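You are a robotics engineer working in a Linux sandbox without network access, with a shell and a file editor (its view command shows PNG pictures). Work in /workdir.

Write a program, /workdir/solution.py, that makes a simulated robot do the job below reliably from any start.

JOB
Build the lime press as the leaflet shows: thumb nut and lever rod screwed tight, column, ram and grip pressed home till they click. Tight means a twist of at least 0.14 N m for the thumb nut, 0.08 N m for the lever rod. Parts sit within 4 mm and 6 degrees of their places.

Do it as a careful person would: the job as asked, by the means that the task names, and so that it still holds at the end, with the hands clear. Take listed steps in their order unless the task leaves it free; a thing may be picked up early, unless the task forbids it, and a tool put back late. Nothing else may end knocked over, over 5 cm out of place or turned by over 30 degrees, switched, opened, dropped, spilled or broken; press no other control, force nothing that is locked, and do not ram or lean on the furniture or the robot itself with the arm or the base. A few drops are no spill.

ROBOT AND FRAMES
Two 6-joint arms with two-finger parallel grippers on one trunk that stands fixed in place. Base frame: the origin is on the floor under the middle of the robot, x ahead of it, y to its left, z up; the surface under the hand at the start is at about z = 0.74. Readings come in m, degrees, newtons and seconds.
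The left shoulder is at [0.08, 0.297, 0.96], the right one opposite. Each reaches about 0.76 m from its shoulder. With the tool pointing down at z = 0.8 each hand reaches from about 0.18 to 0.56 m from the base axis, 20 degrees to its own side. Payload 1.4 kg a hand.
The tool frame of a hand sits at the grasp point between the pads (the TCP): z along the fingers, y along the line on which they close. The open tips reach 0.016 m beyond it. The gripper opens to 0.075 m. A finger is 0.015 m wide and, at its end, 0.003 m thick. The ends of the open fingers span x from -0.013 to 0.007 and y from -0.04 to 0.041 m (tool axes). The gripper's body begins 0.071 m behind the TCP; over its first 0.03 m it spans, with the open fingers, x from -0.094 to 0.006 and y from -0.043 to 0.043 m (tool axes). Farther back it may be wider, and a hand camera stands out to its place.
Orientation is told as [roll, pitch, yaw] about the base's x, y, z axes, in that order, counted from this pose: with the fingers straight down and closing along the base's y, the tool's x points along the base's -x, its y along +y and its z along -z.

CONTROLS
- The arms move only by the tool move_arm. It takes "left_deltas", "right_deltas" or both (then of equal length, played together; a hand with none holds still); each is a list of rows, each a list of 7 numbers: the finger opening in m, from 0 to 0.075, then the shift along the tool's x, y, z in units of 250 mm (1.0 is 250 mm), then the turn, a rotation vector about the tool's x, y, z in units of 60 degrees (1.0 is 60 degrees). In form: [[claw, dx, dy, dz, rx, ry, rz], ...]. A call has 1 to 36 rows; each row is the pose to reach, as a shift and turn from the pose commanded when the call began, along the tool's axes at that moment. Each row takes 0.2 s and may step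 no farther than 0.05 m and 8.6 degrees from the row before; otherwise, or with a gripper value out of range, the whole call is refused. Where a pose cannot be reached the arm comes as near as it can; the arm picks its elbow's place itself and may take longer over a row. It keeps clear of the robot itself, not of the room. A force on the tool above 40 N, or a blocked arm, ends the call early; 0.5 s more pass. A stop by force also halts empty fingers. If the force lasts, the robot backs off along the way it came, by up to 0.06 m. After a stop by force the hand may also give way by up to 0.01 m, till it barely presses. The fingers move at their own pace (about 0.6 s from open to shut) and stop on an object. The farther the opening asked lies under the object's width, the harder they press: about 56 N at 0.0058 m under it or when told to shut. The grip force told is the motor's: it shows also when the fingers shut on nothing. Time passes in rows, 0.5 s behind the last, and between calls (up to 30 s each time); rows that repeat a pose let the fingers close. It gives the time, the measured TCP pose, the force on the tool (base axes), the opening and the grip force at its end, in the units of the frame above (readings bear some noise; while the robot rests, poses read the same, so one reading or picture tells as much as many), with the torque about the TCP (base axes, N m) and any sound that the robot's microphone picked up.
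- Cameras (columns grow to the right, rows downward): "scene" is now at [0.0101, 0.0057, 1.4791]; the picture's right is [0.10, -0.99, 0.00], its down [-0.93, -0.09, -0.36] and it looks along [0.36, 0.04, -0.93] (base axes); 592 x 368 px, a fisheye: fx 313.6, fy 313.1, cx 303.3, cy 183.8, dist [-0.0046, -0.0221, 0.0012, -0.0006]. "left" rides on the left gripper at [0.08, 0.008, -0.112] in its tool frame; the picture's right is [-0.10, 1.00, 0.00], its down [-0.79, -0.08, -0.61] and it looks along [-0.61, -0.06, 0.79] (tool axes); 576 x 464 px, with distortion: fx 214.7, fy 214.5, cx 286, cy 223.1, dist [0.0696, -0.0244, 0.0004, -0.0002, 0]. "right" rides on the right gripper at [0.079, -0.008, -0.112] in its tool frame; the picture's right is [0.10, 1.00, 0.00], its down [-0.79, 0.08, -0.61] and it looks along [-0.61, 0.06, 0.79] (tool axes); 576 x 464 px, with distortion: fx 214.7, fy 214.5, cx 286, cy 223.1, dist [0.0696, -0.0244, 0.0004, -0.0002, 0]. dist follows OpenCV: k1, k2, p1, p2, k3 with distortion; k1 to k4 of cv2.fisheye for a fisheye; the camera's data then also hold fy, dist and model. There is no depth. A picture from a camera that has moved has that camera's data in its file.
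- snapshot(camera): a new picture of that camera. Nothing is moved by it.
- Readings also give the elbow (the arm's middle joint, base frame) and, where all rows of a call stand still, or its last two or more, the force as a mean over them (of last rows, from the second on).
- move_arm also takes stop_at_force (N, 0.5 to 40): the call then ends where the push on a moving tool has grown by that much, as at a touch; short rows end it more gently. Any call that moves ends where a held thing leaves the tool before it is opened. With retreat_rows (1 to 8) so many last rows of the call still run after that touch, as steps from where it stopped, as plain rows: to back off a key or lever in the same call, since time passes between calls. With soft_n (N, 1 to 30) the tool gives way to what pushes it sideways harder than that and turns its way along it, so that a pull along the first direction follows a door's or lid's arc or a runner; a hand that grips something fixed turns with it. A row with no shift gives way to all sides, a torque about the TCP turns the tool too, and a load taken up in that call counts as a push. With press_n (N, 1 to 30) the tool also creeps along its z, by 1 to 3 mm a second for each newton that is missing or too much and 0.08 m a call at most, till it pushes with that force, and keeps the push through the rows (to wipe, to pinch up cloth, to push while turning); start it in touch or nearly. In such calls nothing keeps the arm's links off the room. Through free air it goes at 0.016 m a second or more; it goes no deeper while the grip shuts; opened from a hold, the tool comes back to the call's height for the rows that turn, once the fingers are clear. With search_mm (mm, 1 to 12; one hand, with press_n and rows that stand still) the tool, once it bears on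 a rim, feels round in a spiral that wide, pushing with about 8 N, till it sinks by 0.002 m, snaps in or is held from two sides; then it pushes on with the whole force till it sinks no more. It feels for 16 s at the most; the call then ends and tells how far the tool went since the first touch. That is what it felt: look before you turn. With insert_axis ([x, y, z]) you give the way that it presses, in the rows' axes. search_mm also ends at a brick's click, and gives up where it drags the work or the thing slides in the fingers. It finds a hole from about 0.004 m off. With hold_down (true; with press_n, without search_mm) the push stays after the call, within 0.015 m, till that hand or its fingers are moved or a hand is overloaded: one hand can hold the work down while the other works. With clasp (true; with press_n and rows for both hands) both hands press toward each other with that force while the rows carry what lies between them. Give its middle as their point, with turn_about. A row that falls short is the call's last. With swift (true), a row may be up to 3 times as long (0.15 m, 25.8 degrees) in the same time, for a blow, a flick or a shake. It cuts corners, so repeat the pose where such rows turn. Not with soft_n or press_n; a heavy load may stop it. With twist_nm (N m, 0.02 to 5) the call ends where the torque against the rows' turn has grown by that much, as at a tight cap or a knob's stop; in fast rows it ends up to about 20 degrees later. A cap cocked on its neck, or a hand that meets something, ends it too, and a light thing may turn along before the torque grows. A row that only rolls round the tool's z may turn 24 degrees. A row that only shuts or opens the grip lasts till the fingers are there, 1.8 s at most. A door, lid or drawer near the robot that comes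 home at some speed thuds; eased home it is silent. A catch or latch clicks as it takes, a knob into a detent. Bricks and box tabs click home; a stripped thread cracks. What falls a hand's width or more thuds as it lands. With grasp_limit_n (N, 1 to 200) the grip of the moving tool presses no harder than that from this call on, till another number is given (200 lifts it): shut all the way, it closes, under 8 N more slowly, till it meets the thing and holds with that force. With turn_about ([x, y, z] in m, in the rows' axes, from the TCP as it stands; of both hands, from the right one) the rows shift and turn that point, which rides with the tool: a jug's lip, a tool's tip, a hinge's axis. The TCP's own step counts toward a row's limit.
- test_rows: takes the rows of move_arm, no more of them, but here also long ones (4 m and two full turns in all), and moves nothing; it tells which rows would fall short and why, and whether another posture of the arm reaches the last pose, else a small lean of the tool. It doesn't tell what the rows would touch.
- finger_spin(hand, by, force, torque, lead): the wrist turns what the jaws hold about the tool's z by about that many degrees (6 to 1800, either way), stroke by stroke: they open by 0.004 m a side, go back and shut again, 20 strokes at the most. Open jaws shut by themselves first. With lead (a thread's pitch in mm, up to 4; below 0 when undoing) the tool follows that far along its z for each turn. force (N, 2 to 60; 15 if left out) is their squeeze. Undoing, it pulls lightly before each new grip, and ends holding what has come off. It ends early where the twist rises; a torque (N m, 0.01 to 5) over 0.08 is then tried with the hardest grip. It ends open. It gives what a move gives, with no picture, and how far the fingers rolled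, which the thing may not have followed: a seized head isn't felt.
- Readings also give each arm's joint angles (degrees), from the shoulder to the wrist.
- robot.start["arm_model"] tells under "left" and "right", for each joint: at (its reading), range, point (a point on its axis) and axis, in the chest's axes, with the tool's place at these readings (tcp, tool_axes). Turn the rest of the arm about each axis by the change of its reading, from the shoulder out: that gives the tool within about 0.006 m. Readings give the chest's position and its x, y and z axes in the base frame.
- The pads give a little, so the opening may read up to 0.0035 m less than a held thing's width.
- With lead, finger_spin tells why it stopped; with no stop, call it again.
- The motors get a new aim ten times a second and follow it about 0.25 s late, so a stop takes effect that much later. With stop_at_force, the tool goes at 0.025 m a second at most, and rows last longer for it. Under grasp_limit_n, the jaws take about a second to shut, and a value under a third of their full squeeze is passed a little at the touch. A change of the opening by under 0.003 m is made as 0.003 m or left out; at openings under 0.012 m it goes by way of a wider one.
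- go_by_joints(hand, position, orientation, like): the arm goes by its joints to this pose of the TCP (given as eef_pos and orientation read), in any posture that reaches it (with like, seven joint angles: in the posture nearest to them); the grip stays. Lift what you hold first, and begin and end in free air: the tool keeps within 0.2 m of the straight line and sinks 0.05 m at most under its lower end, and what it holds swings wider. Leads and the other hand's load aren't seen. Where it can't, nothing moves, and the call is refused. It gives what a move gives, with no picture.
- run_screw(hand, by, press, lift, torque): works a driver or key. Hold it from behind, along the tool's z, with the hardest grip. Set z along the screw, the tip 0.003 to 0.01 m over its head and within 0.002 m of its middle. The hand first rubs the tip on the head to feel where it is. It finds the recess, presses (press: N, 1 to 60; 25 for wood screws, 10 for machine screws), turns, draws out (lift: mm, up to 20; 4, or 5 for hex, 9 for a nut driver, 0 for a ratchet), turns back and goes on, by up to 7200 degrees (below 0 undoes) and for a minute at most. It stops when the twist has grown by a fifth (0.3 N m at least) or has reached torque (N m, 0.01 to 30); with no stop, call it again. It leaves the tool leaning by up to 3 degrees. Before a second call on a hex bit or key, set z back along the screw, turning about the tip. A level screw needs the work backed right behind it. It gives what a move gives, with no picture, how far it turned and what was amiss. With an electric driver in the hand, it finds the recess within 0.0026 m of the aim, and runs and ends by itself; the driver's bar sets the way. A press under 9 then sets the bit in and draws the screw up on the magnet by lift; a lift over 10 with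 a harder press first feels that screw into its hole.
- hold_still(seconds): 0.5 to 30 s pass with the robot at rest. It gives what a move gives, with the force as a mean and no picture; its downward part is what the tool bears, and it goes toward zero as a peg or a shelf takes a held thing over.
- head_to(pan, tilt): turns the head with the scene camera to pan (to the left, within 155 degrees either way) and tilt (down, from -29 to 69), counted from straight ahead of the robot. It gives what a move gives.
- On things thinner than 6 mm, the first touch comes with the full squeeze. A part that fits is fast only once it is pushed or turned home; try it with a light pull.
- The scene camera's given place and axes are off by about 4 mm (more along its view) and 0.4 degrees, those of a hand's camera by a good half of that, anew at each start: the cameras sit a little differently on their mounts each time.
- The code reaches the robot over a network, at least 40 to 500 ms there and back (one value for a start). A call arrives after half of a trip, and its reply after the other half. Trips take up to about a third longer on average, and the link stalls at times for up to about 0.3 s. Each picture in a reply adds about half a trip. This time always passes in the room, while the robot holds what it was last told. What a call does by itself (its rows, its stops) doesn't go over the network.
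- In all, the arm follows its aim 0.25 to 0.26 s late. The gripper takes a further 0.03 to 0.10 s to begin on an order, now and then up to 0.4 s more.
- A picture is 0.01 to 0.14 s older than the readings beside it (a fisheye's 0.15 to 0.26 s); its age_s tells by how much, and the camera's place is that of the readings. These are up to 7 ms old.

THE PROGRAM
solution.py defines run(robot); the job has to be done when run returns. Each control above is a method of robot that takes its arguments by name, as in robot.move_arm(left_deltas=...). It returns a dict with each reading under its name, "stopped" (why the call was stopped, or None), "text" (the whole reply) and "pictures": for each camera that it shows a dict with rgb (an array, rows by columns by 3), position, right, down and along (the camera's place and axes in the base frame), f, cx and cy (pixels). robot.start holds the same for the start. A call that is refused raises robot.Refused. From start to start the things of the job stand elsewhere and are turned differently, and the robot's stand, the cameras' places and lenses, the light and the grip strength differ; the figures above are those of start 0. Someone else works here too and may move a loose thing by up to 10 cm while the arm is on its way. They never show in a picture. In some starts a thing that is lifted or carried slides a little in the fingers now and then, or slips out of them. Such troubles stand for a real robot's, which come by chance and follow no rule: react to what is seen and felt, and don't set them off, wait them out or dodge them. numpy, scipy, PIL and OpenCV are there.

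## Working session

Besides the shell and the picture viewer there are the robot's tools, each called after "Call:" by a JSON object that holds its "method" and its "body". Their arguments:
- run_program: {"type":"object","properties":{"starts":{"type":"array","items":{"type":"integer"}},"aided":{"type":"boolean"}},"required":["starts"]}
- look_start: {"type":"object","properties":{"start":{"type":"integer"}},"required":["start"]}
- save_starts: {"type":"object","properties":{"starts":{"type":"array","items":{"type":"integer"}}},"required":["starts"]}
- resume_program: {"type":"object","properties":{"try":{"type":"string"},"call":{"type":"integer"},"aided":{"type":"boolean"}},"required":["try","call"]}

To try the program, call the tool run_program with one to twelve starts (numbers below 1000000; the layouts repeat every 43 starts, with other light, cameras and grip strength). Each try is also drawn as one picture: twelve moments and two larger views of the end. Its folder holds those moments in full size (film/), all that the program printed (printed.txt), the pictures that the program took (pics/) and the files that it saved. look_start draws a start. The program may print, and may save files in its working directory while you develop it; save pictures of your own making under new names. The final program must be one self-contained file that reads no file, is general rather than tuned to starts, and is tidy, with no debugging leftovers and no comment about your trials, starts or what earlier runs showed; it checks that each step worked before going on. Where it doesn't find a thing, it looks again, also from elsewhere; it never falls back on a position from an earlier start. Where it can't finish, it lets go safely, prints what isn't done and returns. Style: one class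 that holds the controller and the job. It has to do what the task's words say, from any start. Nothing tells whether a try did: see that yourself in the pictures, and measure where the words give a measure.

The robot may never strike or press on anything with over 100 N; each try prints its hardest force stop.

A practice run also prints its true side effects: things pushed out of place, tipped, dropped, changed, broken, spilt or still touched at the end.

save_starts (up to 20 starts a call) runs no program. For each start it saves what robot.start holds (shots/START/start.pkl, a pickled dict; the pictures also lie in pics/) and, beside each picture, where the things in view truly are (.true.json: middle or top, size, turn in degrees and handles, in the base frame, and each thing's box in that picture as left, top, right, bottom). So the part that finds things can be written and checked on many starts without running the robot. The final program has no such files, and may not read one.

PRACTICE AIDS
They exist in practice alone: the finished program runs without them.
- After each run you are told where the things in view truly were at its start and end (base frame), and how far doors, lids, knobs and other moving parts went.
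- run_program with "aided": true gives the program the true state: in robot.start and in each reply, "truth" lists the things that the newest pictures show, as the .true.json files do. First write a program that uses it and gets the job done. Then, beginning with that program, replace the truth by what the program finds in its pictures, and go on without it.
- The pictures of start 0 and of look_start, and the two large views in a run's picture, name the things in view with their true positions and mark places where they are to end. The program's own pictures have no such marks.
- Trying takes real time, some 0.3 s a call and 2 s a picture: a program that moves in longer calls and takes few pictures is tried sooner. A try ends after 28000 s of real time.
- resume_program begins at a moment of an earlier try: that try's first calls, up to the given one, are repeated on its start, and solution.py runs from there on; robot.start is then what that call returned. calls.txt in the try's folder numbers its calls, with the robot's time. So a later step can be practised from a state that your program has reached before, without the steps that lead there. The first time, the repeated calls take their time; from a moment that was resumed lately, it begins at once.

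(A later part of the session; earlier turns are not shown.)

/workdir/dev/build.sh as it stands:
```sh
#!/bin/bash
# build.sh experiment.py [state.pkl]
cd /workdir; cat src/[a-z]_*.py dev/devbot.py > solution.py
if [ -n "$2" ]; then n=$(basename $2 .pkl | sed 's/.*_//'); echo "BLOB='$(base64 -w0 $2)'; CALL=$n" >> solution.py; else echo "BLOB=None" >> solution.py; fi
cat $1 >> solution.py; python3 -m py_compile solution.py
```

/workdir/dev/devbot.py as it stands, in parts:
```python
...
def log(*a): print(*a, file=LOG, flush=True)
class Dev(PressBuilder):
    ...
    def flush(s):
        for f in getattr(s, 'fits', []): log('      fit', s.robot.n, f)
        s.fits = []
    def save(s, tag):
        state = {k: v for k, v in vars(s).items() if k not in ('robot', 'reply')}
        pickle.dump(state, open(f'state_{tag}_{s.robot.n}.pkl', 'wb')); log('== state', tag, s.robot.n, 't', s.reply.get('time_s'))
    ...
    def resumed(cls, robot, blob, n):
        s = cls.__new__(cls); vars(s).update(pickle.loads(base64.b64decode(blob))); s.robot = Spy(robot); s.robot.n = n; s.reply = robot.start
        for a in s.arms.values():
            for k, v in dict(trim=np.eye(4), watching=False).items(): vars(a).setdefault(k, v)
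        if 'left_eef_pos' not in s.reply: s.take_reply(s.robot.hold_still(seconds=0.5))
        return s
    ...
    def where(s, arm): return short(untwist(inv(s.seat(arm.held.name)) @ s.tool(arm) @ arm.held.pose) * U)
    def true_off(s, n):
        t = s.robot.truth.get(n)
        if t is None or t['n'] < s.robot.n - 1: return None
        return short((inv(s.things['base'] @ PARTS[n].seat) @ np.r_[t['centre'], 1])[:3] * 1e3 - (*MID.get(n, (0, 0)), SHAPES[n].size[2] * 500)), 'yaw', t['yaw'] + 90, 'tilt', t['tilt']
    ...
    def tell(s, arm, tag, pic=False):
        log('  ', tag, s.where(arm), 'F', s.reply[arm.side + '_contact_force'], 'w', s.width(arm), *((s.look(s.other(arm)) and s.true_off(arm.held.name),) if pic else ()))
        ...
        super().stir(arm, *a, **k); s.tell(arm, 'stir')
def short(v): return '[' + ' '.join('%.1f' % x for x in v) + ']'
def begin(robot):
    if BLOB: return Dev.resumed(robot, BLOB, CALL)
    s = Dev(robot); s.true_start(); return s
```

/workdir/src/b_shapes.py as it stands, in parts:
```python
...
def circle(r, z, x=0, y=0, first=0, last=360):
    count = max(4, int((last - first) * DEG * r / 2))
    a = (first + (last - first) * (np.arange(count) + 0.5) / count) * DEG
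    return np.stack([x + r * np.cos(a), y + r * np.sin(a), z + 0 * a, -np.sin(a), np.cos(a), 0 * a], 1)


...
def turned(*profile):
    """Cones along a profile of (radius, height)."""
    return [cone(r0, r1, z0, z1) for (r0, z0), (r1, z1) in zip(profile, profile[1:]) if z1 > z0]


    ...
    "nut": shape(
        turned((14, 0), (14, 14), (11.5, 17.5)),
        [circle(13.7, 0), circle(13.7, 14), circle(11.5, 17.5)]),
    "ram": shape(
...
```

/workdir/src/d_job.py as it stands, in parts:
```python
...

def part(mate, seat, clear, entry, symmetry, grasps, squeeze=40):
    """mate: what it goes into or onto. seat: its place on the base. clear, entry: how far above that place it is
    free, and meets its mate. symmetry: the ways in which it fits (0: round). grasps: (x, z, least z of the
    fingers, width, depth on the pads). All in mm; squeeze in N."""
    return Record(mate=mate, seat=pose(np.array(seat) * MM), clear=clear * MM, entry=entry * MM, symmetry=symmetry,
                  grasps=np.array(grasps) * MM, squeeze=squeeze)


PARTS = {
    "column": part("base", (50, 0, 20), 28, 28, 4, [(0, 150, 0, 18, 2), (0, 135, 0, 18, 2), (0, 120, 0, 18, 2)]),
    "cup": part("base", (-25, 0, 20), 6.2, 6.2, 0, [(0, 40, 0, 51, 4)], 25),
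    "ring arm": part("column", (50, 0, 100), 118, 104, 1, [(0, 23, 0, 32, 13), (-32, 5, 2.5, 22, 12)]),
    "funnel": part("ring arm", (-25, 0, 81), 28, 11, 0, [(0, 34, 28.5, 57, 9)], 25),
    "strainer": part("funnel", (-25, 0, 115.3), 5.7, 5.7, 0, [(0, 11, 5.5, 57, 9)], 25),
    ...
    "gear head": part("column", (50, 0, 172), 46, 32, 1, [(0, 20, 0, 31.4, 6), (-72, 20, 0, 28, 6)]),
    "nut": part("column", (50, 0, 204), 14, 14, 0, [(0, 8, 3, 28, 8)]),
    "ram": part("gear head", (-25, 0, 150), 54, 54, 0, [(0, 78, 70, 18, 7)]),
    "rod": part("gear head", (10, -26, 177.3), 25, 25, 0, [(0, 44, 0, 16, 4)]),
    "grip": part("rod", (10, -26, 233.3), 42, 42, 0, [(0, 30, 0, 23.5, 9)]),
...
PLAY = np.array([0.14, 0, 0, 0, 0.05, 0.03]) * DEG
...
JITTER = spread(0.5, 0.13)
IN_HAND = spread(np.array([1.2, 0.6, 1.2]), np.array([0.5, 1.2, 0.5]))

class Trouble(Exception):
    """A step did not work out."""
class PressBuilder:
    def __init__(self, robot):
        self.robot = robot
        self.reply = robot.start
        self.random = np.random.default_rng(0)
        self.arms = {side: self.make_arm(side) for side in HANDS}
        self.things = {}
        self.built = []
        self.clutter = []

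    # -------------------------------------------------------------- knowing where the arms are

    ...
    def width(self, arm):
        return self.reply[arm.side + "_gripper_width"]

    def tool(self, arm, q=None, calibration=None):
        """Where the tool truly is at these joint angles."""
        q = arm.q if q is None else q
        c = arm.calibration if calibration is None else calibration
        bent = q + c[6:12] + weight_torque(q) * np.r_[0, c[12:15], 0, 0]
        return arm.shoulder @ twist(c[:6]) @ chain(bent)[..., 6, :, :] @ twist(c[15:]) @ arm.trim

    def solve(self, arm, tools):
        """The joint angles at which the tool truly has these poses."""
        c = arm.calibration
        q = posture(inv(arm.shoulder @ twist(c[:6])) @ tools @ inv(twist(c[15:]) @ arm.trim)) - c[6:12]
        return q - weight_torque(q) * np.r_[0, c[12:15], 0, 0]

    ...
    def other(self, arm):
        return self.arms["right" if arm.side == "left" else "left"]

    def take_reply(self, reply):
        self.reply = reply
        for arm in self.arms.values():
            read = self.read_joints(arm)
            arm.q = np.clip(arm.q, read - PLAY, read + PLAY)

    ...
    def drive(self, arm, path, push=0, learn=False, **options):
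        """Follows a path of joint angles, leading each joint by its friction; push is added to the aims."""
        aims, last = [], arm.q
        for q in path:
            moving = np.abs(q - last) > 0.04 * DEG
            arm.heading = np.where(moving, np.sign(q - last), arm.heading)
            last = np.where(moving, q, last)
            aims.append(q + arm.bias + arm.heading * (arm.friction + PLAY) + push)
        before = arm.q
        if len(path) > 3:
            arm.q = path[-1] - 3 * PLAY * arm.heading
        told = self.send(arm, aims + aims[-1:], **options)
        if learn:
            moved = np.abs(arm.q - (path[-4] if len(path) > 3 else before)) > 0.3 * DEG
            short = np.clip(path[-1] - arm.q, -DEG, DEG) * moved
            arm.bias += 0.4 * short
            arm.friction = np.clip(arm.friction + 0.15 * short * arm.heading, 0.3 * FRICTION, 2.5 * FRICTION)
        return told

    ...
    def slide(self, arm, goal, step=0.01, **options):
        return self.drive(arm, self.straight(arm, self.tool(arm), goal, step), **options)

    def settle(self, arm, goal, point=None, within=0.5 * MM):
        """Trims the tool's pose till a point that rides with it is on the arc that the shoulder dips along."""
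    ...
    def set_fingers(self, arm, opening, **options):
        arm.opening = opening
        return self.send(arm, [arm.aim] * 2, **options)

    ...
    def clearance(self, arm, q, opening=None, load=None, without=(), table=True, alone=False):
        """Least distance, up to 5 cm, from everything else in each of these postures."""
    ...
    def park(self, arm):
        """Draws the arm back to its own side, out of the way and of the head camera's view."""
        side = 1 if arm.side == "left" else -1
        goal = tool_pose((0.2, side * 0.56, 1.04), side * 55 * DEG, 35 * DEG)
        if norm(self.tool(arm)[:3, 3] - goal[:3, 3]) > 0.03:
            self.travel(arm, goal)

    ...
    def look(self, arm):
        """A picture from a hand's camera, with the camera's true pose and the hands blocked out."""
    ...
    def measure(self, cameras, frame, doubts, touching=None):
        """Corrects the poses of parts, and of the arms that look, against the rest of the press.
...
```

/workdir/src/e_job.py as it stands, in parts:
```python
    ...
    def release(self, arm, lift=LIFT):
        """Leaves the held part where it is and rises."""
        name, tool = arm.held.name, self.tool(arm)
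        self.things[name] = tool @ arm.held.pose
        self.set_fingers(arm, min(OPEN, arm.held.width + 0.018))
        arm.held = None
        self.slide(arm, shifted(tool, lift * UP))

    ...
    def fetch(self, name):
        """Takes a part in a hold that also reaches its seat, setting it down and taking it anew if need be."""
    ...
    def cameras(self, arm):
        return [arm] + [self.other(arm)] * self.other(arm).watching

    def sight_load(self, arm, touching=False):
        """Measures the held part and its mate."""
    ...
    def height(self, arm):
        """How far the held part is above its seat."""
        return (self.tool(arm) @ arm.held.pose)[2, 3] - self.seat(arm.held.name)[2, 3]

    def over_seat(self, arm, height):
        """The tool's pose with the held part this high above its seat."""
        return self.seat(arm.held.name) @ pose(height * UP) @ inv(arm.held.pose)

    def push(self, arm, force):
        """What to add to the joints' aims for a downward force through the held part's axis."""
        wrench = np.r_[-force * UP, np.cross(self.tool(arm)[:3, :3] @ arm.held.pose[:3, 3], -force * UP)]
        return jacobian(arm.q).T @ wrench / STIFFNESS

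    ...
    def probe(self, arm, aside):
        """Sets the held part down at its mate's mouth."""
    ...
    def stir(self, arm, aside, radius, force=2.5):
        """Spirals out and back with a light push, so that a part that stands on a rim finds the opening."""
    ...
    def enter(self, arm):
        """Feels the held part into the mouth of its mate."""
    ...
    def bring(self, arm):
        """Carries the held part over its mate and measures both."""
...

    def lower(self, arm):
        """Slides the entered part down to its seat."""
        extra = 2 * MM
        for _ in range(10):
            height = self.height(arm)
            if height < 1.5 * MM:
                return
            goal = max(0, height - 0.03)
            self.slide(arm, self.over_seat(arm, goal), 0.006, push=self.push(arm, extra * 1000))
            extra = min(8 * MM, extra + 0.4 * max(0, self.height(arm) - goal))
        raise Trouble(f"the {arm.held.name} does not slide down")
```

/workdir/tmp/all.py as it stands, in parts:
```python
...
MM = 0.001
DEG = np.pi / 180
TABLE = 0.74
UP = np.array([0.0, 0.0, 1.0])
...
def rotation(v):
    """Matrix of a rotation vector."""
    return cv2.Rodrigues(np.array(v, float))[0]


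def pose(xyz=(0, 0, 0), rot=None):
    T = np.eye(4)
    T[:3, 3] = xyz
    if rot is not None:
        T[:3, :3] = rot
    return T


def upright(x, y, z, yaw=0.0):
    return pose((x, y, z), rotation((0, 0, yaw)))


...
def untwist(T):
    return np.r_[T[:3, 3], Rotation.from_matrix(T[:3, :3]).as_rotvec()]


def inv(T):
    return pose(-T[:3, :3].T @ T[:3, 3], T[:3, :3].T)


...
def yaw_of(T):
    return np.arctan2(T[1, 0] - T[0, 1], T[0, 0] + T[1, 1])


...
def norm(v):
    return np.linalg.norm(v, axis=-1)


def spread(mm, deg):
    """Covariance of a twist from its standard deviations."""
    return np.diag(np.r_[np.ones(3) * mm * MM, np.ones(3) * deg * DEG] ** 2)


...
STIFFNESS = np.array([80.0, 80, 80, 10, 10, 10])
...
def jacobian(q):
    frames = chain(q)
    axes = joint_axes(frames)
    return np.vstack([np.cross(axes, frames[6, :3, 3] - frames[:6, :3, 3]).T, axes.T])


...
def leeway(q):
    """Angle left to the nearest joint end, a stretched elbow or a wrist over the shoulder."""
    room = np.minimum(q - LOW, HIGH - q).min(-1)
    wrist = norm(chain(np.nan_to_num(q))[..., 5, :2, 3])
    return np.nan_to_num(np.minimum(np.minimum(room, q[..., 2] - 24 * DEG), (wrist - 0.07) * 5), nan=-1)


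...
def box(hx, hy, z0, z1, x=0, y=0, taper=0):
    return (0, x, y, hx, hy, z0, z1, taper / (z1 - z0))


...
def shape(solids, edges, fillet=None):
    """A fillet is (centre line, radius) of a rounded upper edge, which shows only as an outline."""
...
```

View /workdir/tmp/a.png

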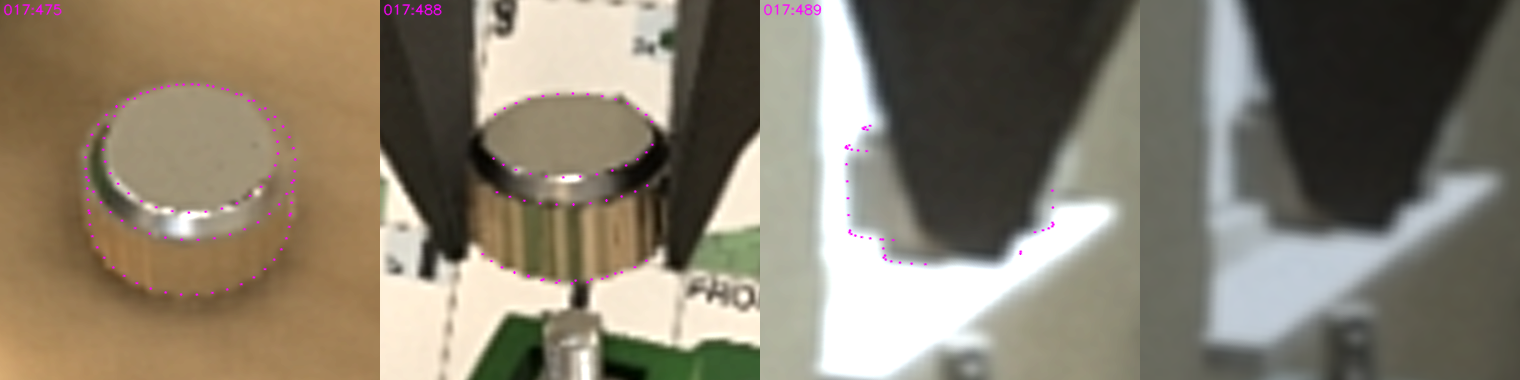

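```bash
cd /workdir && python3 - <<'EOF'
p='/workdir/src/b_shapes.py'; s=open(p).read()
a='''        turned((14, 0), (14, 14), (11.5, 17.5)),
        [circle(13.7, 0), circle(13.7, 14), circle(11.5, 17.5)]),'''
assert a in s
s=s.replace(a,'''        turned((9.1, 0), (9.1, 3.6), (13.5, 3.6), (13.5, 14.8), (11.1, 17.4)),
        [circle(9.1, 0), circle(13.5, 3.6), circle(13.5, 14.8), circle(11.1, 17.4)]),''')
open(p,'w').write(s)
EOF
cat >> src/e_job.py <<'EOF'

    # -------------------------------------------------------------- screwing

    def swung(self, arm, angles, height):
        """Joint angles with the held part over its seat, turned about its axis by each of these angles."""
        seat = self.seat(arm.held.name)
        return self.solve(arm, np.array([seat @ upright(0, 0, height, a) @ inv(arm.held.pose) for a in angles]))

    def swing_room(self, arm):
        """How far the hand can turn with the part to either side."""
        angles = np.arange(-150, 151, 5) * DEG
        q = self.swung(arm, angles, 0.004)
        good = leeway(q) > 7 * DEG
        good[good] = self.clearance(arm, q[good], arm.held.width + 0.012, without=[PARTS[arm.held.name].mate, "column", "gear head"]) > 0.012
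        middle = len(angles) // 2
        below, above = np.argmin(np.r_[good[middle - 1::-1], False]), np.argmin(np.r_[good[middle + 1:], False])
        return angles[middle - below], angles[middle + above]

    def turn_of(self, arm):
        return yaw_of(inv(self.seat(arm.held.name)) @ self.tool(arm) @ arm.held.pose)

    def swing(self, arm, goal, height, force, step=6 * DEG, **options):
        start = self.turn_of(arm)
        path = self.swung(arm, np.linspace(start, goal, 2 + int(abs(goal - start) / step))[1:], height)
        wrench = [np.r_[-force * UP, np.cross(T[:3, :3] @ arm.held.pose[:3, 3], -force * UP)] for T in self.tool(arm, path)]
        return self.drive(arm, path, np.array([jacobian(q).T @ w / STIFFNESS for q, w in zip(path, wrench)]), **options)
EOF
python3 - <<'EOF'
p='/workdir/src/d_job.py'; s=open(p).read()
s=s.replace("(arm.friction + PLAY) + push)\n","(arm.friction + PLAY))\n").replace("        before = arm.q\n        if len(path) > 3:","        aims, before = list(np.array(aims) + push), arm.q\n        if len(path) > 3:")
open(p,'w').write(s)
EOF
cat > dev/x8.py <<'EOF'
def run(robot):
    s = begin(robot); arm = s.arms['right']; s.robot.hold_still(seconds=0.5)
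    s.sight_load(arm); s.sight_load(arm)
    s.probe(arm, np.zeros(3)); s.stir(arm, np.zeros(3), 0.003); s.tell(arm, 'in?', True)
    trim = arm.trim; s.sight_load(arm, True); s.save('nutin')
    s.park(s.other(arm)); lo, hi = s.swing_room(arm); log('room', lo / DEG, hi / DEG)
    def rep(tag):
        s.look(arm); log(tag, 'turn %.1f' % (s.turn_of(arm) / DEG), s.where(arm), 'M', s.reply['right_moment'], 'F', s.reply['right_contact_force'], 'w', s.width(arm), s.true_off('nut'))
    h = s.height(arm); s.swing(arm, hi, h, 2); rep('back')
    for k in range(8):
        s.swing(arm, (hi + lo) / 2, h, 2); rep('half'); s.swing(arm, lo, h, 2); rep('fwd')
        h = s.height(arm)
        s.set_fingers(arm, 0.04); s.swing(arm, hi, h, 0); s.set_fingers(arm, 0.0, grasp_limit_n=12); rep('regrip')
EOF
dev/build.sh dev/x8.py runs/017_start0/state_nuthover_489.pkl
```

```text
(no output)
```

Call:
{"method": "resume_program", "body": {"try": "runs/017_start0", "call": 489, "aided": true}}

```text
start 0: the program ran to its end; ended at 1140 s after 86 calls; force stops 0; side effects: none; picture: runs/018_start0/film.png
truly, at the start (base frame, m): juice cup middle [0.267, 0.058, 0.767], turned -174.0 degrees; ring arm middle [0.465, 0.171, 0.757], turned 47.0 degrees; funnel middle [0.46, -0.33, 0.784], turned -94.0 degrees; strainer cone middle [0.299, 0.305, 0.752], turned 76.0 degrees; pressing dome middle [0.222, -0.294, 0.76], turned 103.0 degrees; spacer sleeve middle [0.22, 0.182, 0.759], turned 22.0 degrees; gear head middle [0.452, 0.318, 0.756], turned -138.0 degrees; square column middle [0.464, -0.264, 0.853], turned -94.0 degrees; thumb nut middle [0.434, -0.185, 0.749], turned -33.0 degrees; ram middle [0.456, -0.384, 0.797], turned -94.0 degrees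; lever rod middle [0.453, -0.424, 0.803], turned -94.0 degrees; lever grip middle [0.305, -0.304, 0.752], turned -88.0 degrees; parts holder middle [0.459, -0.336, 0.767], turned -94.0 degrees; crank middle [0.449, 0.518, 0.762], turned -82.0 degrees; leaflet middle [0.681, 0.079, 0.873], turned -86.0 degrees; steel comb middle [0.549, 0.503, 0.781], turned -90.0 degrees
truly, at the end (base frame, m): juice cup middle [0.37, -0.07, 0.787], turned -90.0 degrees; ring arm middle [0.399, -0.07, 0.856], turned -90.0 degrees; funnel middle [0.371, -0.07, 0.841], turned 5.0 degrees; strainer cone middle [0.369, -0.07, 0.869], turned 0.0 degrees; pressing dome middle [0.372, -0.069, 0.88], turned 105.0 degrees; spacer sleeve middle [0.445, -0.07, 0.893], turned -90.0 degrees; gear head middle [0.409, -0.081, 0.927], turned -90.0 degrees; square column middle [0.445, -0.07, 0.859], turned -90.0 degrees; thumb nut middle [0.445, -0.07, 0.957], turned 71.0 degrees; lever grip middle [0.305, -0.304, 0.752], turned -88.0 degrees; press base middle [0.395, -0.07, 0.764], turned -90.0 degrees; leaflet middle [0.681, 0.079, 0.873], turned -86.0 degrees; parts holder middle [0.457, -0.336, 0.767], turned -93.0 degrees; crank middle [0.449, 0.518, 0.762], turned -82.0 degrees; bearing block middle [0.45, 0.625, 0.752], turned -84.0 degrees; bearing block middle [0.45, 0.68, 0.752], turned -96.0 degrees
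```

```bash
cd /workdir; cut -c1-200 runs/018_start0/log.txt; tail -5 runs/018_start0/printed.txt
```

```text
      fit 492 press 0.57/263 [0.1 -0.5 -0.1 0.1 -0.1 -0.1]
      fit 492 nut 0.59/58 [0.0 -0.2 -1.0 -0.1 -0.1 0.0]
      fit 492 press 0.42/286 [-1.1 -1.2 0.0 -0.0 0.0 -0.1]
      fit 492 nut 0.41/38 [0.8 0.4 -0.2 0.1 -0.3 -0.0]
   load 492  est [-0.6 -0.3 25.5 -0.7 1.8 -0.1] true ('[0.0 1.0 24.3]', 'yaw', 43.0, 'tilt', 0)
      fit 494 press 0.58/263 [0.1 -0.1 0.0 0.0 -0.0 -0.1]
      fit 494 nut 0.64/58 [0.3 -0.0 -0.3 -0.0 -0.1 -0.0]
      fit 494 press 0.41/286 [-0.2 -0.4 -0.2 -0.0 -0.1 -0.0]
      fit 494 nut 0.44/42 [0.1 0.3 0.3 0.2 -0.2 -0.0]
   load 494  est [-0.3 -0.2 25.4 -0.6 1.5 -0.1] true ('[0.0 1.0 24.3]', 'yaw', 43.0, 'tilt', 0)
   probe (10 calls) [-0.8 -0.4 8.1 -0.8 0.4 -0.2] F [-3.3, -3.3, -0.9] w 0.0257
   stir [-0.8 -0.7 8.6 -0.3 0.4 0.2] F [2.0, 0.9, 2.2] w 0.0254
   in? [-0.8 -0.7 8.6 -0.3 0.4 0.2] F [2.0, 0.9, 2.2] w 0.0254 ('[0.0 0.0 8.3]', 'yaw', 39.0, 'tilt', 0)
      fit 508 press 0.55/269 [-0.3 0.4 -0.2 -0.1 0.1 0.1]
      fit 508 nut 0.59/59 [-0.0 0.1 0.1 -0.2 0.4 0.0]
      fit 508 press 0.43/278 [0.2 -0.4 -0.1 -0.0 -0.0 0.0]
      fit 508 nut 0.40/43 [0.7 0.2 -0.5 -0.0 0.0 -0.0]
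   load 508 touch est [-0.1 -0.7 8.3 -0.4 0.7 0.1] true ('[0.0 0.0 8.3]', 'yaw', 39.0, 'tilt', 0)
== state nutin 508 t 978.0
room -55.0 85.0
back turn 84.8 [-0.1 3.3 7.7 0.9 0.3 84.8] M [-0.02, -0.17, -0.13] F [-8.6, -0.6, -2.1] w 0.0267 ('[0.0 0.0 8.3]', 'yaw', 44.0, 'tilt', 0)
half turn 15.3 [3.1 1.0 8.1 0.3 -0.5 15.3] M [-0.03, 0.1, 0.07] F [4.2, 2.0, 2.6] w 0.0265 ('[0.0 0.0 8.3]', 'yaw', -26.0, 'tilt', 0)
fwd turn -55.1 [2.4 -2.4 7.8 -0.5 -0.1 -55.1] M [0.11, -0.09, 0.09] F [-3.2, -4.0, -0.3] w 0.0264 ('[0.0 0.0 7.3]', 'yaw', 262.0, 'tilt', 0)
regrip turn 85.3 [0.5 0.6 10.3 0.5 0.0 85.3] M [-0.05, -0.05, -0.03] F [-3.2, -0.4, 0.0] w 0.0263 ('[0.0 0.0 7.3]', 'yaw', 262.0, 'tilt', 0)
half turn 15.6 [0.4 -0.5 10.2 -0.0 -0.1 15.6] M [-0.05, 0.02, 0.08] F [2.0, 1.8, 3.0] w 0.0263 ('[0.0 0.0 7.3]', 'yaw', 191.0, 'tilt', 0)
fwd turn -54.6 [-0.0 -0.1 9.6 -0.4 0.0 -54.6] M [0.04, 0.01, 0.04] F [-4.8, -5.4, 0.0] w 0.026 ('[0.0 0.0 7.3]', 'yaw', 120.0, 'tilt', 0)
regrip turn 85.0 [0.7 -0.0 11.9 0.5 0.0 85.0] M [-0.06, 0.04, -0.02] F [1.5, 0.7, 2.5] w 0.0256 ('[0.0 0.0 7.3]', 'yaw', 120.0, 'tilt', 0)
half turn 15.5 [-0.4 -0.8 12.0 0.0 -0.1 15.5] M [0.0, 0.05, 0.07] F [3.5, 2.3, 3.9] w 0.0255 ('[0.0 0.0 7.3]', 'yaw', 52.0, 'tilt', 0)
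fwd turn -54.3 [-0.3 0.1 11.2 -0.1 0.4 -54.3] M [-0.01, 0.01, 0.06] F [-4.2, -4.2, 1.6] w 0.0255 ('[0.0 0.0 6.3]', 'yaw', -18.0, 'tilt', 0)
regrip turn 84.8 [0.4 -0.7 12.7 0.7 0.2 84.9] M [0.0, 0.02, -0.02] F [0.3, 0.0, 1.7] w 0.0263 ('[0.0 0.0 6.3]', 'yaw', -17.0, 'tilt', 0)
half turn 15.1 [-1.5 -1.3 12.5 -0.0 0.3 15.1] M [0.02, 0.11, 0.09] F [0.9, -1.0, 1.4] w 0.0255 ('[0.0 0.0 6.3]', 'yaw', -83.0, 'tilt', 0)
fwd turn -54.5 [-1.4 0.7 12.2 -0.1 0.6 -54.5] M [0.04, 0.04, 0.05] F [-4.8, -3.7, 0.0] w 0.0255 ('[0.0 0.0 6.3]', 'yaw', 208.0, 'tilt', 0)
regrip turn 85.1 [0.3 0.4 14.2 0.6 0.1 85.1] M [-0.04, 0.03, -0.06] F [-3.1, -0.4, -0.1] w 0.0261 ('[0.0 0.0 6.3]', 'yaw', 208.0, 'tilt', 0)
half turn 15.6 [-0.5 -1.1 14.1 -0.1 0.1 15.6] M [-0.06, 0.03, 0.08] F [3.1, 1.8, 1.7] w 0.0256 ('[0.0 0.0 6.3]', 'yaw', 143.0, 'tilt', 0)
fwd turn -54.3 [-0.5 0.0 13.4 -0.2 0.4 -54.3] M [0.05, -0.03, 0.05] F [-4.9, -4.0, -0.4] w 0.0256 ('[0.0 0.0 5.3]', 'yaw', 73.0, 'tilt', 0)
regrip turn 84.9 [0.4 0.1 14.9 0.5 0.2 84.9] M [-0.03, 0.05, -0.01] F [-0.4, 0.5, 2.4] w 0.0255 ('[0.0 0.0 5.3]', 'yaw', 75.0, 'tilt', 0)
half turn 15.6 [0.4 -0.6 15.1 0.3 -0.1 15.6] M [-0.03, -0.05, 0.07] F [0.8, -0.3, 0.8] w 0.0255 ('[0.0 0.0 5.3]', 'yaw', 6.0, 'tilt', 0)
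fwd turn -54.6 [0.1 0.0 14.5 -0.2 0.3 -54.6] M [0.04, -0.03, 0.04] F [-6.7, -6.0, -0.1] w 0.0254 ('[0.0 0.0 5.3]', 'yaw', -64.0, 'tilt', 0)
regrip turn 84.9 [0.3 1.1 17.1 0.6 -0.0 84.9] M [-0.09, 0.01, -0.03] F [2.0, 0.8, 2.3] w 0.0257 ('[0.0 0.0 5.3]', 'yaw', -64.0, 'tilt', 0)
half turn 15.6 [0.4 0.1 17.1 -0.1 -0.1 15.6] M [0.03, 0.08, 0.06] F [3.8, 0.8, 2.5] w 0.0255 ('[0.0 0.0 5.3]', 'yaw', 231.0, 'tilt', 0)
fwd turn -54.7 [0.5 -0.4 16.2 -0.2 0.3 -54.7] M [0.1, -0.01, 0.02] F [-6.8, -7.1, -0.1] w 0.0255 ('[0.0 0.0 4.3]', 'yaw', 161.0, 'tilt', 0)
regrip turn 84.9 [4.9 0.1 21.6 0.1 -1.2 84.9] M [-0.03, 0.06, -0.01] F [-0.9, -0.9, 0.1] w 0.0 ('[0.0 0.0 4.3]', 'yaw', 161.0, 'tilt', 0)
half turn 14.8 [7.9 -2.0 22.0 -0.1 -1.7 14.8] M [-0.02, -0.06, 0.04] F [4.1, 0.7, 3.0] w 0.0 ('[0.0 0.0 4.3]', 'yaw', 161.0, 'tilt', 0)
fwd turn -54.9 [6.5 -4.1 21.6 0.2 -1.5 -54.9] M [-0.03, -0.01, 0.05] F [2.0, 0.0, 2.9] w 0.0 ('[0.0 0.0 4.3]', 'yaw', 161.0, 'tilt', 0)
regrip turn 85.1 [5.1 1.6 23.5 0.0 -1.0 85.1] M [-0.02, -0.03, 0.02] F [-3.9, -2.1, -1.9] w 0.0 ('[0.0 0.0 4.3]', 'yaw', 161.0, 'tilt', 0)
```

```bash
cd /workdir
cat > dev/x9.py <<'EOF'
def run(robot):
    s = begin(robot); arm = s.arms['right']; s.robot.hold_still(seconds=0.5); s.keep = False
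    s.park(s.other(arm)); lo, hi = s.swing_room(arm); log('room', lo / DEG, hi / DEG)
    def rep(tag):
        s.look(arm); log(tag, s.where(arm), 'M', s.reply['right_moment'][2], 'w', s.width(arm), s.reply['right_gripper_force'], s.true_off('nut')); return s.robot.truth['nut']['yaw']
    h = 0.0083; s.swing(arm, lo, h, 2); y = rep('fwd'); total = -lo
    for k in range(22):
        h = max(0, 0.0083 - total / (2 * np.pi) * 0.00135)
        s.set_fingers(arm, 0.04); s.swing(arm, hi, h - 0.001, 0); s.set_fingers(arm, 0.0, grasp_limit_n=12); w = s.where(arm)
        if h < 0.0015: s.save('nutlow')
        s.swing(arm, lo, h, 1); y2 = rep('%s fwd %d' % (w, total / DEG)); d = (y - y2) % 360; y = y2; total += d * DEG
        if d < 100: break
    log('total', total / DEG)
    s.set_fingers(arm, 0.04); s.swing(arm, 30 * DEG, 0, 0); s.set_fingers(arm, 0.0, grasp_limit_n=60); rep('hard'); s.save('nuttight')
    t0 = s.turn_of(arm); last = arm.q
    for a in (1, 2, 3, 4, 5, 6, 8, 10, 13, 16, 20, 30):
        s.drive(arm, s.swung(arm, [t0 - a * DEG], 0)); rep('  +%d' % a)
EOF
dev/build.sh dev/x9.py runs/018_start0/state_nutin_508.pkl
```

```text
(no output)
```

Call:
{"method": "resume_program", "body": {"try": "runs/018_start0", "call": 508, "aided": true}}

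```text
start 0: the program ran to its end; ended at 1287 s after 112 calls; force stops 0; side effects: lp nut is still touched; picture: runs/019_start0/film.png
truly, at the start (base frame, m): juice cup middle [0.267, 0.058, 0.767], turned -174.0 degrees; ring arm middle [0.465, 0.171, 0.757], turned 47.0 degrees; funnel middle [0.46, -0.33, 0.784], turned -94.0 degrees; strainer cone middle [0.299, 0.305, 0.752], turned 76.0 degrees; pressing dome middle [0.222, -0.294, 0.76], turned 103.0 degrees; spacer sleeve middle [0.22, 0.182, 0.759], turned 22.0 degrees; gear head middle [0.452, 0.318, 0.756], turned -138.0 degrees; square column middle [0.464, -0.264, 0.853], turned -94.0 degrees; thumb nut middle [0.434, -0.185, 0.749], turned -33.0 degrees; ram middle [0.456, -0.384, 0.797], turned -94.0 degrees; lever rod middle [0.453, -0.424, 0.803], turned -94.0 degrees; lever grip middle [0.305, -0.304, 0.752], turned -88.0 degrees; parts holder middle [0.459, -0.336, 0.767], turned -94.0 degrees; crank middle [0.449, 0.518, 0.762], turned -82.0 degrees; leaflet middle [0.681, 0.079, 0.873], turned -86.0 degrees; steel comb middle [0.549, 0.503, 0.781], turned -90.0 degrees
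truly, at the end (base frame, m): juice cup middle [0.37, -0.07, 0.787], turned -90.0 degrees; ring arm middle [0.399, -0.07, 0.856], turned -90.0 degrees; funnel middle [0.37, -0.07, 0.841], turned 5.0 degrees; strainer cone middle [0.369, -0.07, 0.869], turned 0.0 degrees; pressing dome middle [0.372, -0.069, 0.88], turned 105.0 degrees; spacer sleeve middle [0.445, -0.07, 0.893], turned -90.0 degrees; gear head middle [0.409, -0.081, 0.927], turned -90.0 degrees; square column middle [0.445, -0.07, 0.859], turned -90.0 degrees; thumb nut middle [0.445, -0.07, 0.953], turned -50.0 degrees; ram middle [0.455, -0.384, 0.797], turned -93.0 degrees; lever rod middle [0.453, -0.424, 0.803], turned -93.0 degrees; lever grip middle [0.305, -0.304, 0.752], turned -88.0 degrees; press base middle [0.395, -0.07, 0.764], turned -90.0 degrees; leaflet middle [0.681, 0.079, 0.873], turned -86.0 degrees; parts holder middle [0.457, -0.336, 0.767], turned -93.0 degrees; crank middle [0.449, 0.518, 0.762], turned -82.0 degrees
```

```bash
cd /workdir; cut -c1-200 runs/019_start0/log.txt; tail -5 runs/019_start0/printed.txt
```

```text
room -55.0 85.0
fwd [-0.0 0.1 8.2 -0.0 0.6 -54.8] M 0.09 w 0.0254 34.3 ('[0.0 0.0 8.3]', 'yaw', -16.0, 'tilt', 0)
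[1.0 0.3 8.8 0.3 0.0 85.1] fwd 55 [-0.7 0.3 8.9 -0.4 0.6 -54.8] M 0.06 w 0.0257 13.1 ('[0.0 0.0 7.3]', 'yaw', 207.0, 'tilt', 0)
[0.7 0.7 8.4 0.3 -0.3 85.2] fwd 192 [-0.7 0.5 8.0 -0.3 0.6 -54.5] M 0.03 w 0.0257 10.9 ('[0.0 0.0 7.3]', 'yaw', 73.0, 'tilt', 0)
[0.9 0.6 8.3 0.5 -0.2 85.0] fwd 326 [-0.4 0.1 7.8 -0.3 0.3 -54.6] M 0.09 w 0.0257 13.3 ('[0.0 0.0 6.3]', 'yaw', -63.0, 'tilt', 0)
[0.9 -0.1 7.7 0.4 -0.1 85.1] fwd 462 [-1.4 0.7 7.7 0.1 0.5 -54.3] M 0.01 w 0.0257 11.1 ('[0.0 0.0 6.3]', 'yaw', 163.0, 'tilt', 0)
[0.8 1.0 7.2 0.5 -0.2 85.0] fwd 596 [-0.4 -0.2 6.9 -0.2 0.5 -54.4] M 0.05 w 0.0257 10.0 ('[0.0 0.0 5.3]', 'yaw', 28.0, 'tilt', 0)
[0.8 1.0 6.5 0.4 -0.3 84.9] fwd 731 [-0.4 0.1 6.2 -0.3 0.2 -54.6] M 0.07 w 0.0257 11.1 ('[0.0 0.0 5.3]', 'yaw', 253.0, 'tilt', 0)
[1.0 -0.2 6.2 0.3 -0.3 84.9] fwd 866 [-1.0 0.6 6.3 -0.1 0.5 -54.3] M 0.05 w 0.0257 14.9 ('[0.0 0.0 4.3]', 'yaw', 118.0, 'tilt', 0)
[0.8 0.5 6.2 0.5 0.1 84.9] fwd 1001 [-0.9 0.2 5.8 -0.3 0.3 -54.3] M 0.06 w 0.0257 14.3 ('[0.0 0.0 4.3]', 'yaw', -17.0, 'tilt', 0)
[0.8 0.4 5.1 0.4 -0.3 85.0] fwd 1136 [-0.8 0.7 4.8 -0.2 0.6 -54.4] M 0.03 w 0.0257 14.5 ('[0.0 0.0 3.3]', 'yaw', 208.0, 'tilt', 0)
[0.9 0.6 4.8 0.5 -0.2 85.1] fwd 1271 [-0.4 0.1 4.4 -0.1 0.2 -54.2] M 0.09 w 0.0257 13.2 ('[0.0 0.0 3.3]', 'yaw', 73.0, 'tilt', 0)
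[0.9 0.7 3.9 0.3 -0.1 84.9] fwd 1405 [-0.3 0.1 3.5 -0.3 0.4 -54.5] M 0.01 w 0.0256 14.7 ('[0.0 0.0 2.3]', 'yaw', -62.0, 'tilt', 0)
[0.7 0.6 4.2 0.6 -0.0 85.0] fwd 1540 [-0.9 0.3 3.8 -0.3 0.6 -54.6] M 0.08 w 0.0257 15.1 ('[0.0 0.0 2.3]', 'yaw', 163.0, 'tilt', 0)
[0.8 0.7 3.7 0.6 -0.0 85.0] fwd 1675 [-0.6 0.0 3.5 -0.3 0.5 -54.6] M 0.02 w 0.0257 14.7 ('[0.0 0.0 1.3]', 'yaw', 28.0, 'tilt', 0)
[0.7 0.9 2.6 0.4 -0.1 85.0] fwd 1810 [-0.3 -0.1 2.3 -0.4 0.3 -54.6] M 0.07 w 0.0257 9.6 ('[0.0 0.0 1.3]', 'yaw', 253.0, 'tilt', 0)
== state nutlow 585 t 1232.5
[0.7 1.3 2.6 0.6 -0.0 85.1] fwd 1945 [-0.1 -0.4 2.3 -0.4 0.3 -54.3] M 0.04 w 0.0257 13.2 ('[0.0 0.0 1.3]', 'yaw', 118.0, 'tilt', 0)
== state nutlow 590 t 1249.4
[0.9 1.1 1.4 0.3 -0.0 84.9] fwd 2081 [2.0 -1.9 1.7 -0.7 -0.2 -53.7] M 0.21 w 0.0273 11.0 ('[0.0 0.0 0.3]', 'yaw', 44.0, 'tilt', 0)
total 2154.9999999999995
hard [4.9 3.5 3.9 0.4 -1.1 30.2] M -0.08 w 0.0268 55.8 ('[0.0 0.0 0.3]', 'yaw', 44.0, 'tilt', 0)
== state nuttight 596 t 1263.8
  +1 [4.6 3.4 4.4 0.3 -1.2 29.9] M 0.18 w 0.0268 55.4 ('[0.0 0.0 0.3]', 'yaw', 44.0, 'tilt', 0)
  +2 [4.5 3.8 4.2 0.2 -1.2 29.9] M 0.27 w 0.0268 56.0 ('[0.0 0.0 0.3]', 'yaw', 44.0, 'tilt', 0)
  +3 [4.9 3.5 4.4 0.2 -1.1 29.0] M 0.27 w 0.0268 55.9 ('[0.0 0.0 0.3]', 'yaw', 43.0, 'tilt', 0)
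  +4 [4.8 3.5 4.6 0.1 -1.1 27.9] M 0.28 w 0.0268 56.1 ('[0.0 0.0 0.3]', 'yaw', 42.0, 'tilt', 0)
  +5 [4.9 3.2 4.4 -0.0 -1.3 27.1] M 0.3 w 0.0268 56.4 ('[0.0 0.0 0.3]', 'yaw', 42.0, 'tilt', 0)
  +6 [4.8 3.3 4.4 -0.1 -1.3 26.1] M 0.33 w 0.0268 56.0 ('[0.0 0.0 0.3]', 'yaw', 41.0, 'tilt', 0)
  +8 [4.9 3.4 4.5 -0.2 -1.3 24.9] M 0.5 w 0.0269 56.1 ('[0.0 0.0 0.3]', 'yaw', 40.0, 'tilt', 0)
  +10 [4.8 3.0 4.4 -0.2 -1.2 22.9] M 0.45 w 0.0268 56.0 ('[0.0 0.0 0.3]', 'yaw', 40.0, 'tilt', 0)
  +13 [5.1 2.6 4.6 -0.1 -1.2 19.2] M 0.37 w 0.0267 56.3 ('[0.0 0.0 0.3]', 'yaw', 40.0, 'tilt', 0)
  +16 [4.9 2.3 4.5 -0.1 -1.3 15.7] M 0.26 w 0.0264 56.2 ('[0.0 0.0 0.3]', 'yaw', 40.0, 'tilt', 0)
  +20 [5.9 2.1 3.9 0.1 -1.4 10.6] M 0.07 w 0.0257 56.0 ('[0.0 0.0 0.3]', 'yaw', 41.0, 'tilt', 0)
  +30 [7.1 2.0 4.0 -0.3 -1.2 2.6] M 0.48 w 0.025 56.5 ('[0.0 0.0 0.3]', 'yaw', 40.0, 'tilt', 0)
```

```bash
cd /workdir
python3 - <<'EOF'
p='/workdir/src/e_job.py'; s=open(p).read()
a=s.index('    # -------------------------------------------------------------- screwing')
s=s[:a]+'''    def click(self, arm):
        """Presses the held part home, harder each time, till it snaps in."""
        self.set_fingers(arm, 0.0, grasp_limit_n=200)
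        for force in (9, 14, 19, 24, 30):
            if self.snapped:
                break
            self.press(arm, force)
        self.press(arm, 0)
        return self.snapped

    # -------------------------------------------------------------- screwing

    def swung(self, arm, angles, height):
        """Joint angles with the held part over its seat, turned about its axis by each of these angles."""
        seat = self.seat(arm.held.name)
        return self.solve(arm, np.array([seat @ upright(0, 0, height, a) @ inv(arm.held.pose) for a in angles]))

    def swing_room(self, arm):
        """How far the hand can turn with the part to either side."""
        angles = np.arange(-150, 151, 5) * DEG
        q = self.swung(arm, angles, 0.002)
        good = leeway(q) > 7 * DEG
        good[good] = self.clearance(arm, q[good], arm.held.width + 0.013, without=["column", "gear head"]) > 0.006
        middle = len(angles) // 2
        below, above = np.argmin(np.r_[good[middle - 1::-1], False]), np.argmin(np.r_[good[middle + 1:], False])
        return angles[middle - below], angles[middle + above]

    def turn_of(self, arm):
        return yaw_of(inv(self.seat(arm.held.name)) @ self.tool(arm) @ arm.held.pose)

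    def swing(self, arm, goal, height, force=0):
        """Turns the hand about the part's axis; gives the twist that is left against tightening."""
        start = self.turn_of(arm)
        path = self.swung(arm, np.linspace(start, goal, 2 + int(abs(goal - start) / (6.5 * DEG)))[1:], height)
        self.drive(arm, path, np.array([self.push(arm, force, q) for q in path]))
        return self.reply[arm.side + "_moment"][2] - IDLE_TWIST

    def regrip(self, arm, angle, height, squeeze, exact=False):
        """Lets go of a screw, turns back and takes it anew."""
        self.set_fingers(arm, arm.held.width + 0.013)
        self.swing(arm, angle, height - MM)
        goal = self.tool(arm, self.swung(arm, [angle], height)[0])
        if exact or norm(self.tool(arm)[:3, 3] - goal[:3, 3]) > 2.5 * MM:
            bias = arm.bias.copy()
            self.settle(arm, goal, within=MM)
            arm.bias = bias
        self.set_fingers(arm, 0.0, grasp_limit_n=squeeze)
        if abs(self.width(arm) - arm.held.width) > 3.5 * MM:
            raise Trouble(f"the fingers lost the {arm.held.name}")

    def screw(self, arm):
        """Runs the entered part down its thread stroke by stroke and tightens it."""
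        spec = PARTS[arm.held.name]
        low, high = self.swing_room(arm)
        left = spec.thread
        while left > -3 * spec.lead:
            left -= (self.turn_of(arm) - low) / (2 * np.pi) * spec.lead
            resisted = self.swing(arm, low, max(left, 0), 1.5) > 0.9 * spec.tight
            if (resisted and left < 2.5 * spec.lead) or left < -0.5 * spec.lead:
                self.regrip(arm, min(high, low + 30 * DEG), max(left, 0), 200, exact=True)
                start = self.turn_of(arm)
                if any(self.swing(arm, start - k * DEG, max(left, 0)) > 2 * spec.tight for k in range(2, 20, 2)):
                    return
            self.regrip(arm, high, max(left, 0), 25)
        raise Trouble(f"the {arm.held.name} does not get tight")
'''
def sub(a,b):
    global s
    assert a in s, a
    s=s.replace(a,b)
sub('''    def push(self, arm, force):
        """What to add to the joints' aims for a downward force through the held part's axis."""
        wrench = np.r_[-force * UP, np.cross(self.tool(arm)[:3, :3] @ arm.held.pose[:3, 3], -force * UP)]
        return jacobian(arm.q).T @ wrench / STIFFNESS''','''    def push(self, arm, force, q=None):
        """What to add to the joints' aims for a downward force through the held part's axis."""
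        q = arm.q if q is None else q
        lever = self.tool(arm, q)[:3, :3] @ arm.held.pose[:3, 3]
        return jacobian(q).T @ np.r_[-force * UP, np.cross(lever, -force * UP)] / STIFFNESS''')
sub('''        extra = 2 * MM
        for _ in range(10):
            height = self.height(arm)
            if height < 1.5 * MM:
                return
            goal = max(0, height - 0.03)
            self.slide(arm, self.over_seat(arm, goal), 0.006, push=self.push(arm, extra * 1000))
            extra = min(8 * MM, extra + 0.4 * max(0, self.height(arm) - goal))
''','''        force = 1.5
        for _ in range(10):
            height = self.height(arm)
            if height < rest + 1.5 * MM:
                return
            goal = max(rest, height - 0.03)
            self.slide(arm, self.over_seat(arm, goal), 0.006, push=self.push(arm, force))
            force = min(8, force + 0.4 * max(0, self.height(arm) - goal) / MM)
''')
sub('''    def lower(self, arm):
        """Slides the entered part down to its seat."""''','''    def lower(self, arm, rest=0.0):
        """Slides the entered part down till it is this near its seat."""''')
open(p,'w').write(s)
p='/workdir/src/d_job.py'; s=open(p).read()
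sub("def part(mate, seat, clear, entry, symmetry, grasps, squeeze=40):","def part(mate, seat, clear, entry, symmetry, grasps, squeeze=40, catch=0, thread=0, lead=1.38, tight=0):")
sub("grasps=np.array(grasps) * MM, squeeze=squeeze)","grasps=np.array(grasps) * MM, squeeze=squeeze, catch=catch * MM, thread=thread * MM,\n                  lead=lead * MM, tight=tight)")
sub("[(0, 8, 3, 28, 8)])","[(0, 8, 3, 26.5, 8)], thread=8.3, tight=0.14)")
sub("[(0, 44, 0, 16, 4)])","[(0, 46, 0, 16, 5)], thread=8.3, tight=0.08)")
sub("IN_HAND =","IDLE_TWIST = 0.055\nIN_HAND =")
sub("        self.reply = reply\n        for arm","        self.reply = reply\n        self.snapped |= \"snap\" in reply[\"text\"]\n        for arm")
sub("        self.clutter = []\n","        self.clutter = []\n        self.snapped = False\n")
open(p,'w').write(s)
p='/workdir/dev/devbot.py'; s=open(p).read()
sub("        for a in s.arms.values():\n            for k, v in dict(trim","        vars(s).setdefault('snapped', False)\n        for a in s.arms.values():\n            for k, v in dict(trim")
sub("def short(v)","""    def swing(s, arm, goal, height, force=0):
        m = super().swing(arm, goal, height, force)
        if arm.opening == 0: s.keep, k = False, s.keep; s.look(arm); s.keep = k; log('   swing %.0f h %.1f' % (goal / DEG, height * 1e3), s.where(arm), 'M %.2f' % m, 'w', s.width(arm), s.true_off(arm.held.name))
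        return m
    def press(s, arm, force, rows=3):
        r = super().press(arm, force, rows); s.tell(arm, 'press %g' % force); return r
    def check(s, arm, name):
        s.things[name] = frame = s.seat(name); d = {name: spread(np.array([0.7, 0.7, 2]), 1.2)}
        log('check', s.measure(s.cameras(arm), frame, d), short(untwist(inv(frame) @ s.things[name]) * U), s.true_off(name)); s.flush()
        s.built.append(name); s.save(name.replace(' ', ''))
def short(v)""")
open(p,'w').write(s)
EOF
cat > dev/x10.py <<'EOF'
def run(robot):
    s = begin(robot); s.robot.hold_still(seconds=0.5)
    for n in ('funnel', 'strainer', 'dome'): s.things[n] = s.things['base'] @ PARTS[n].seat
    s.clutter = [(shape([box(300, 200, 0, 90, 50, 680)], [circle(1, 0)]), s.things['base']), (shape([box(30, 212, -20, 302, 29)], [circle(1, 0)]), upright(.681, .079, TABLE, 4 * DEG) @ pose((-0.0965, 0, 0), rotation((0, 28 * DEG, 0))))]
    for name in ('sleeve', 'gear head'):
        arm = s.fetch(name); s.bring(arm); s.enter(arm); s.lower(arm); s.release(arm, 0.05); s.check(arm, name); log(s.true_off('dome'))
    arm = s.fetch('ram'); s.bring(arm); s.save('ramhover'); s.enter(arm); s.tell(arm, 'in', True)
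    for h in (35, 20, 12, 6, 0, -6):
        s.slide(arm, s.over_seat(arm, h * MM), 0.005, push=s.push(arm, 1.5)); s.tell(arm, 'down %d' % h, True)
        if s.height(arm) > (h + 4) * MM: break
    s.save('ramdown'); s.snapped = False; log(s.click(arm)); s.tell(arm, 'clicked', True); s.release(arm, 0.04); s.check(arm, 'ram'); log(s.true_off('dome'))
    arm = s.fetch('rod'); s.bring(arm); s.save('rodhover'); s.enter(arm); s.tell(arm, 'in', True)
    for h in (16, 10, 4, 0):
        s.slide(arm, s.over_seat(arm, h * MM), 0.005, push=s.push(arm, 1.5)); s.tell(arm, 'down %d' % h, True)
        if s.height(arm) > (h + 3) * MM: break
    s.save('rodin')
EOF
dev/build.sh dev/x10.py runs/016_start0/state_dome_389.pkl
```

```text
(no output)
```

Call:
{"method": "resume_program", "body": {"try": "runs/016_start0", "call": 389, "aided": true}}

```text
start 0: the program ran to its end; ended at 1063 s after 163 calls; force stops 0; side effects: lp lever is still touched; picture: runs/020_start0/film.png
truly, at the start (base frame, m): juice cup middle [0.267, 0.058, 0.767], turned -174.0 degrees; ring arm middle [0.465, 0.171, 0.757], turned 47.0 degrees; funnel middle [0.46, -0.33, 0.784], turned -94.0 degrees; strainer cone middle [0.299, 0.305, 0.752], turned 76.0 degrees; pressing dome middle [0.222, -0.294, 0.76], turned 103.0 degrees; spacer sleeve middle [0.22, 0.182, 0.759], turned 22.0 degrees; gear head middle [0.452, 0.318, 0.756], turned -138.0 degrees; square column middle [0.464, -0.264, 0.853], turned -94.0 degrees; thumb nut middle [0.434, -0.185, 0.749], turned -33.0 degrees; ram middle [0.456, -0.384, 0.797], turned -94.0 degrees; lever rod middle [0.453, -0.424, 0.803], turned -94.0 degrees; lever grip middle [0.305, -0.304, 0.752], turned -88.0 degrees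; parts holder middle [0.459, -0.336, 0.767], turned -94.0 degrees; crank middle [0.449, 0.518, 0.762], turned -82.0 degrees; leaflet middle [0.681, 0.079, 0.873], turned -86.0 degrees; steel comb middle [0.549, 0.503, 0.781], turned -90.0 degrees
truly, at the end (base frame, m): juice cup middle [0.37, -0.07, 0.787], turned -90.0 degrees; ring arm middle [0.399, -0.07, 0.856], turned -90.0 degrees; funnel middle [0.37, -0.07, 0.841], turned 5.0 degrees; strainer cone middle [0.369, -0.07, 0.869], turned -1.0 degrees; pressing dome middle [0.372, -0.069, 0.88], turned 105.0 degrees; spacer sleeve middle [0.445, -0.07, 0.893], turned -90.0 degrees; gear head middle [0.409, -0.08, 0.927], turned -90.0 degrees; square column middle [0.445, -0.07, 0.859], turned -90.0 degrees; thumb nut middle [0.434, -0.185, 0.749], turned -33.0 degrees; ram middle [0.37, -0.069, 0.944], turned 17.0 degrees; lever rod middle [0.404, -0.096, 0.976], turned 16.0 degrees; lever grip middle [0.305, -0.304, 0.752], turned -88.0 degrees; press base middle [0.395, -0.07, 0.764], turned -90.0 degrees; parts holder middle [0.457, -0.336, 0.767], turned -93.0 degrees; leaflet middle [0.681, 0.079, 0.873], turned -86.0 degrees
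```

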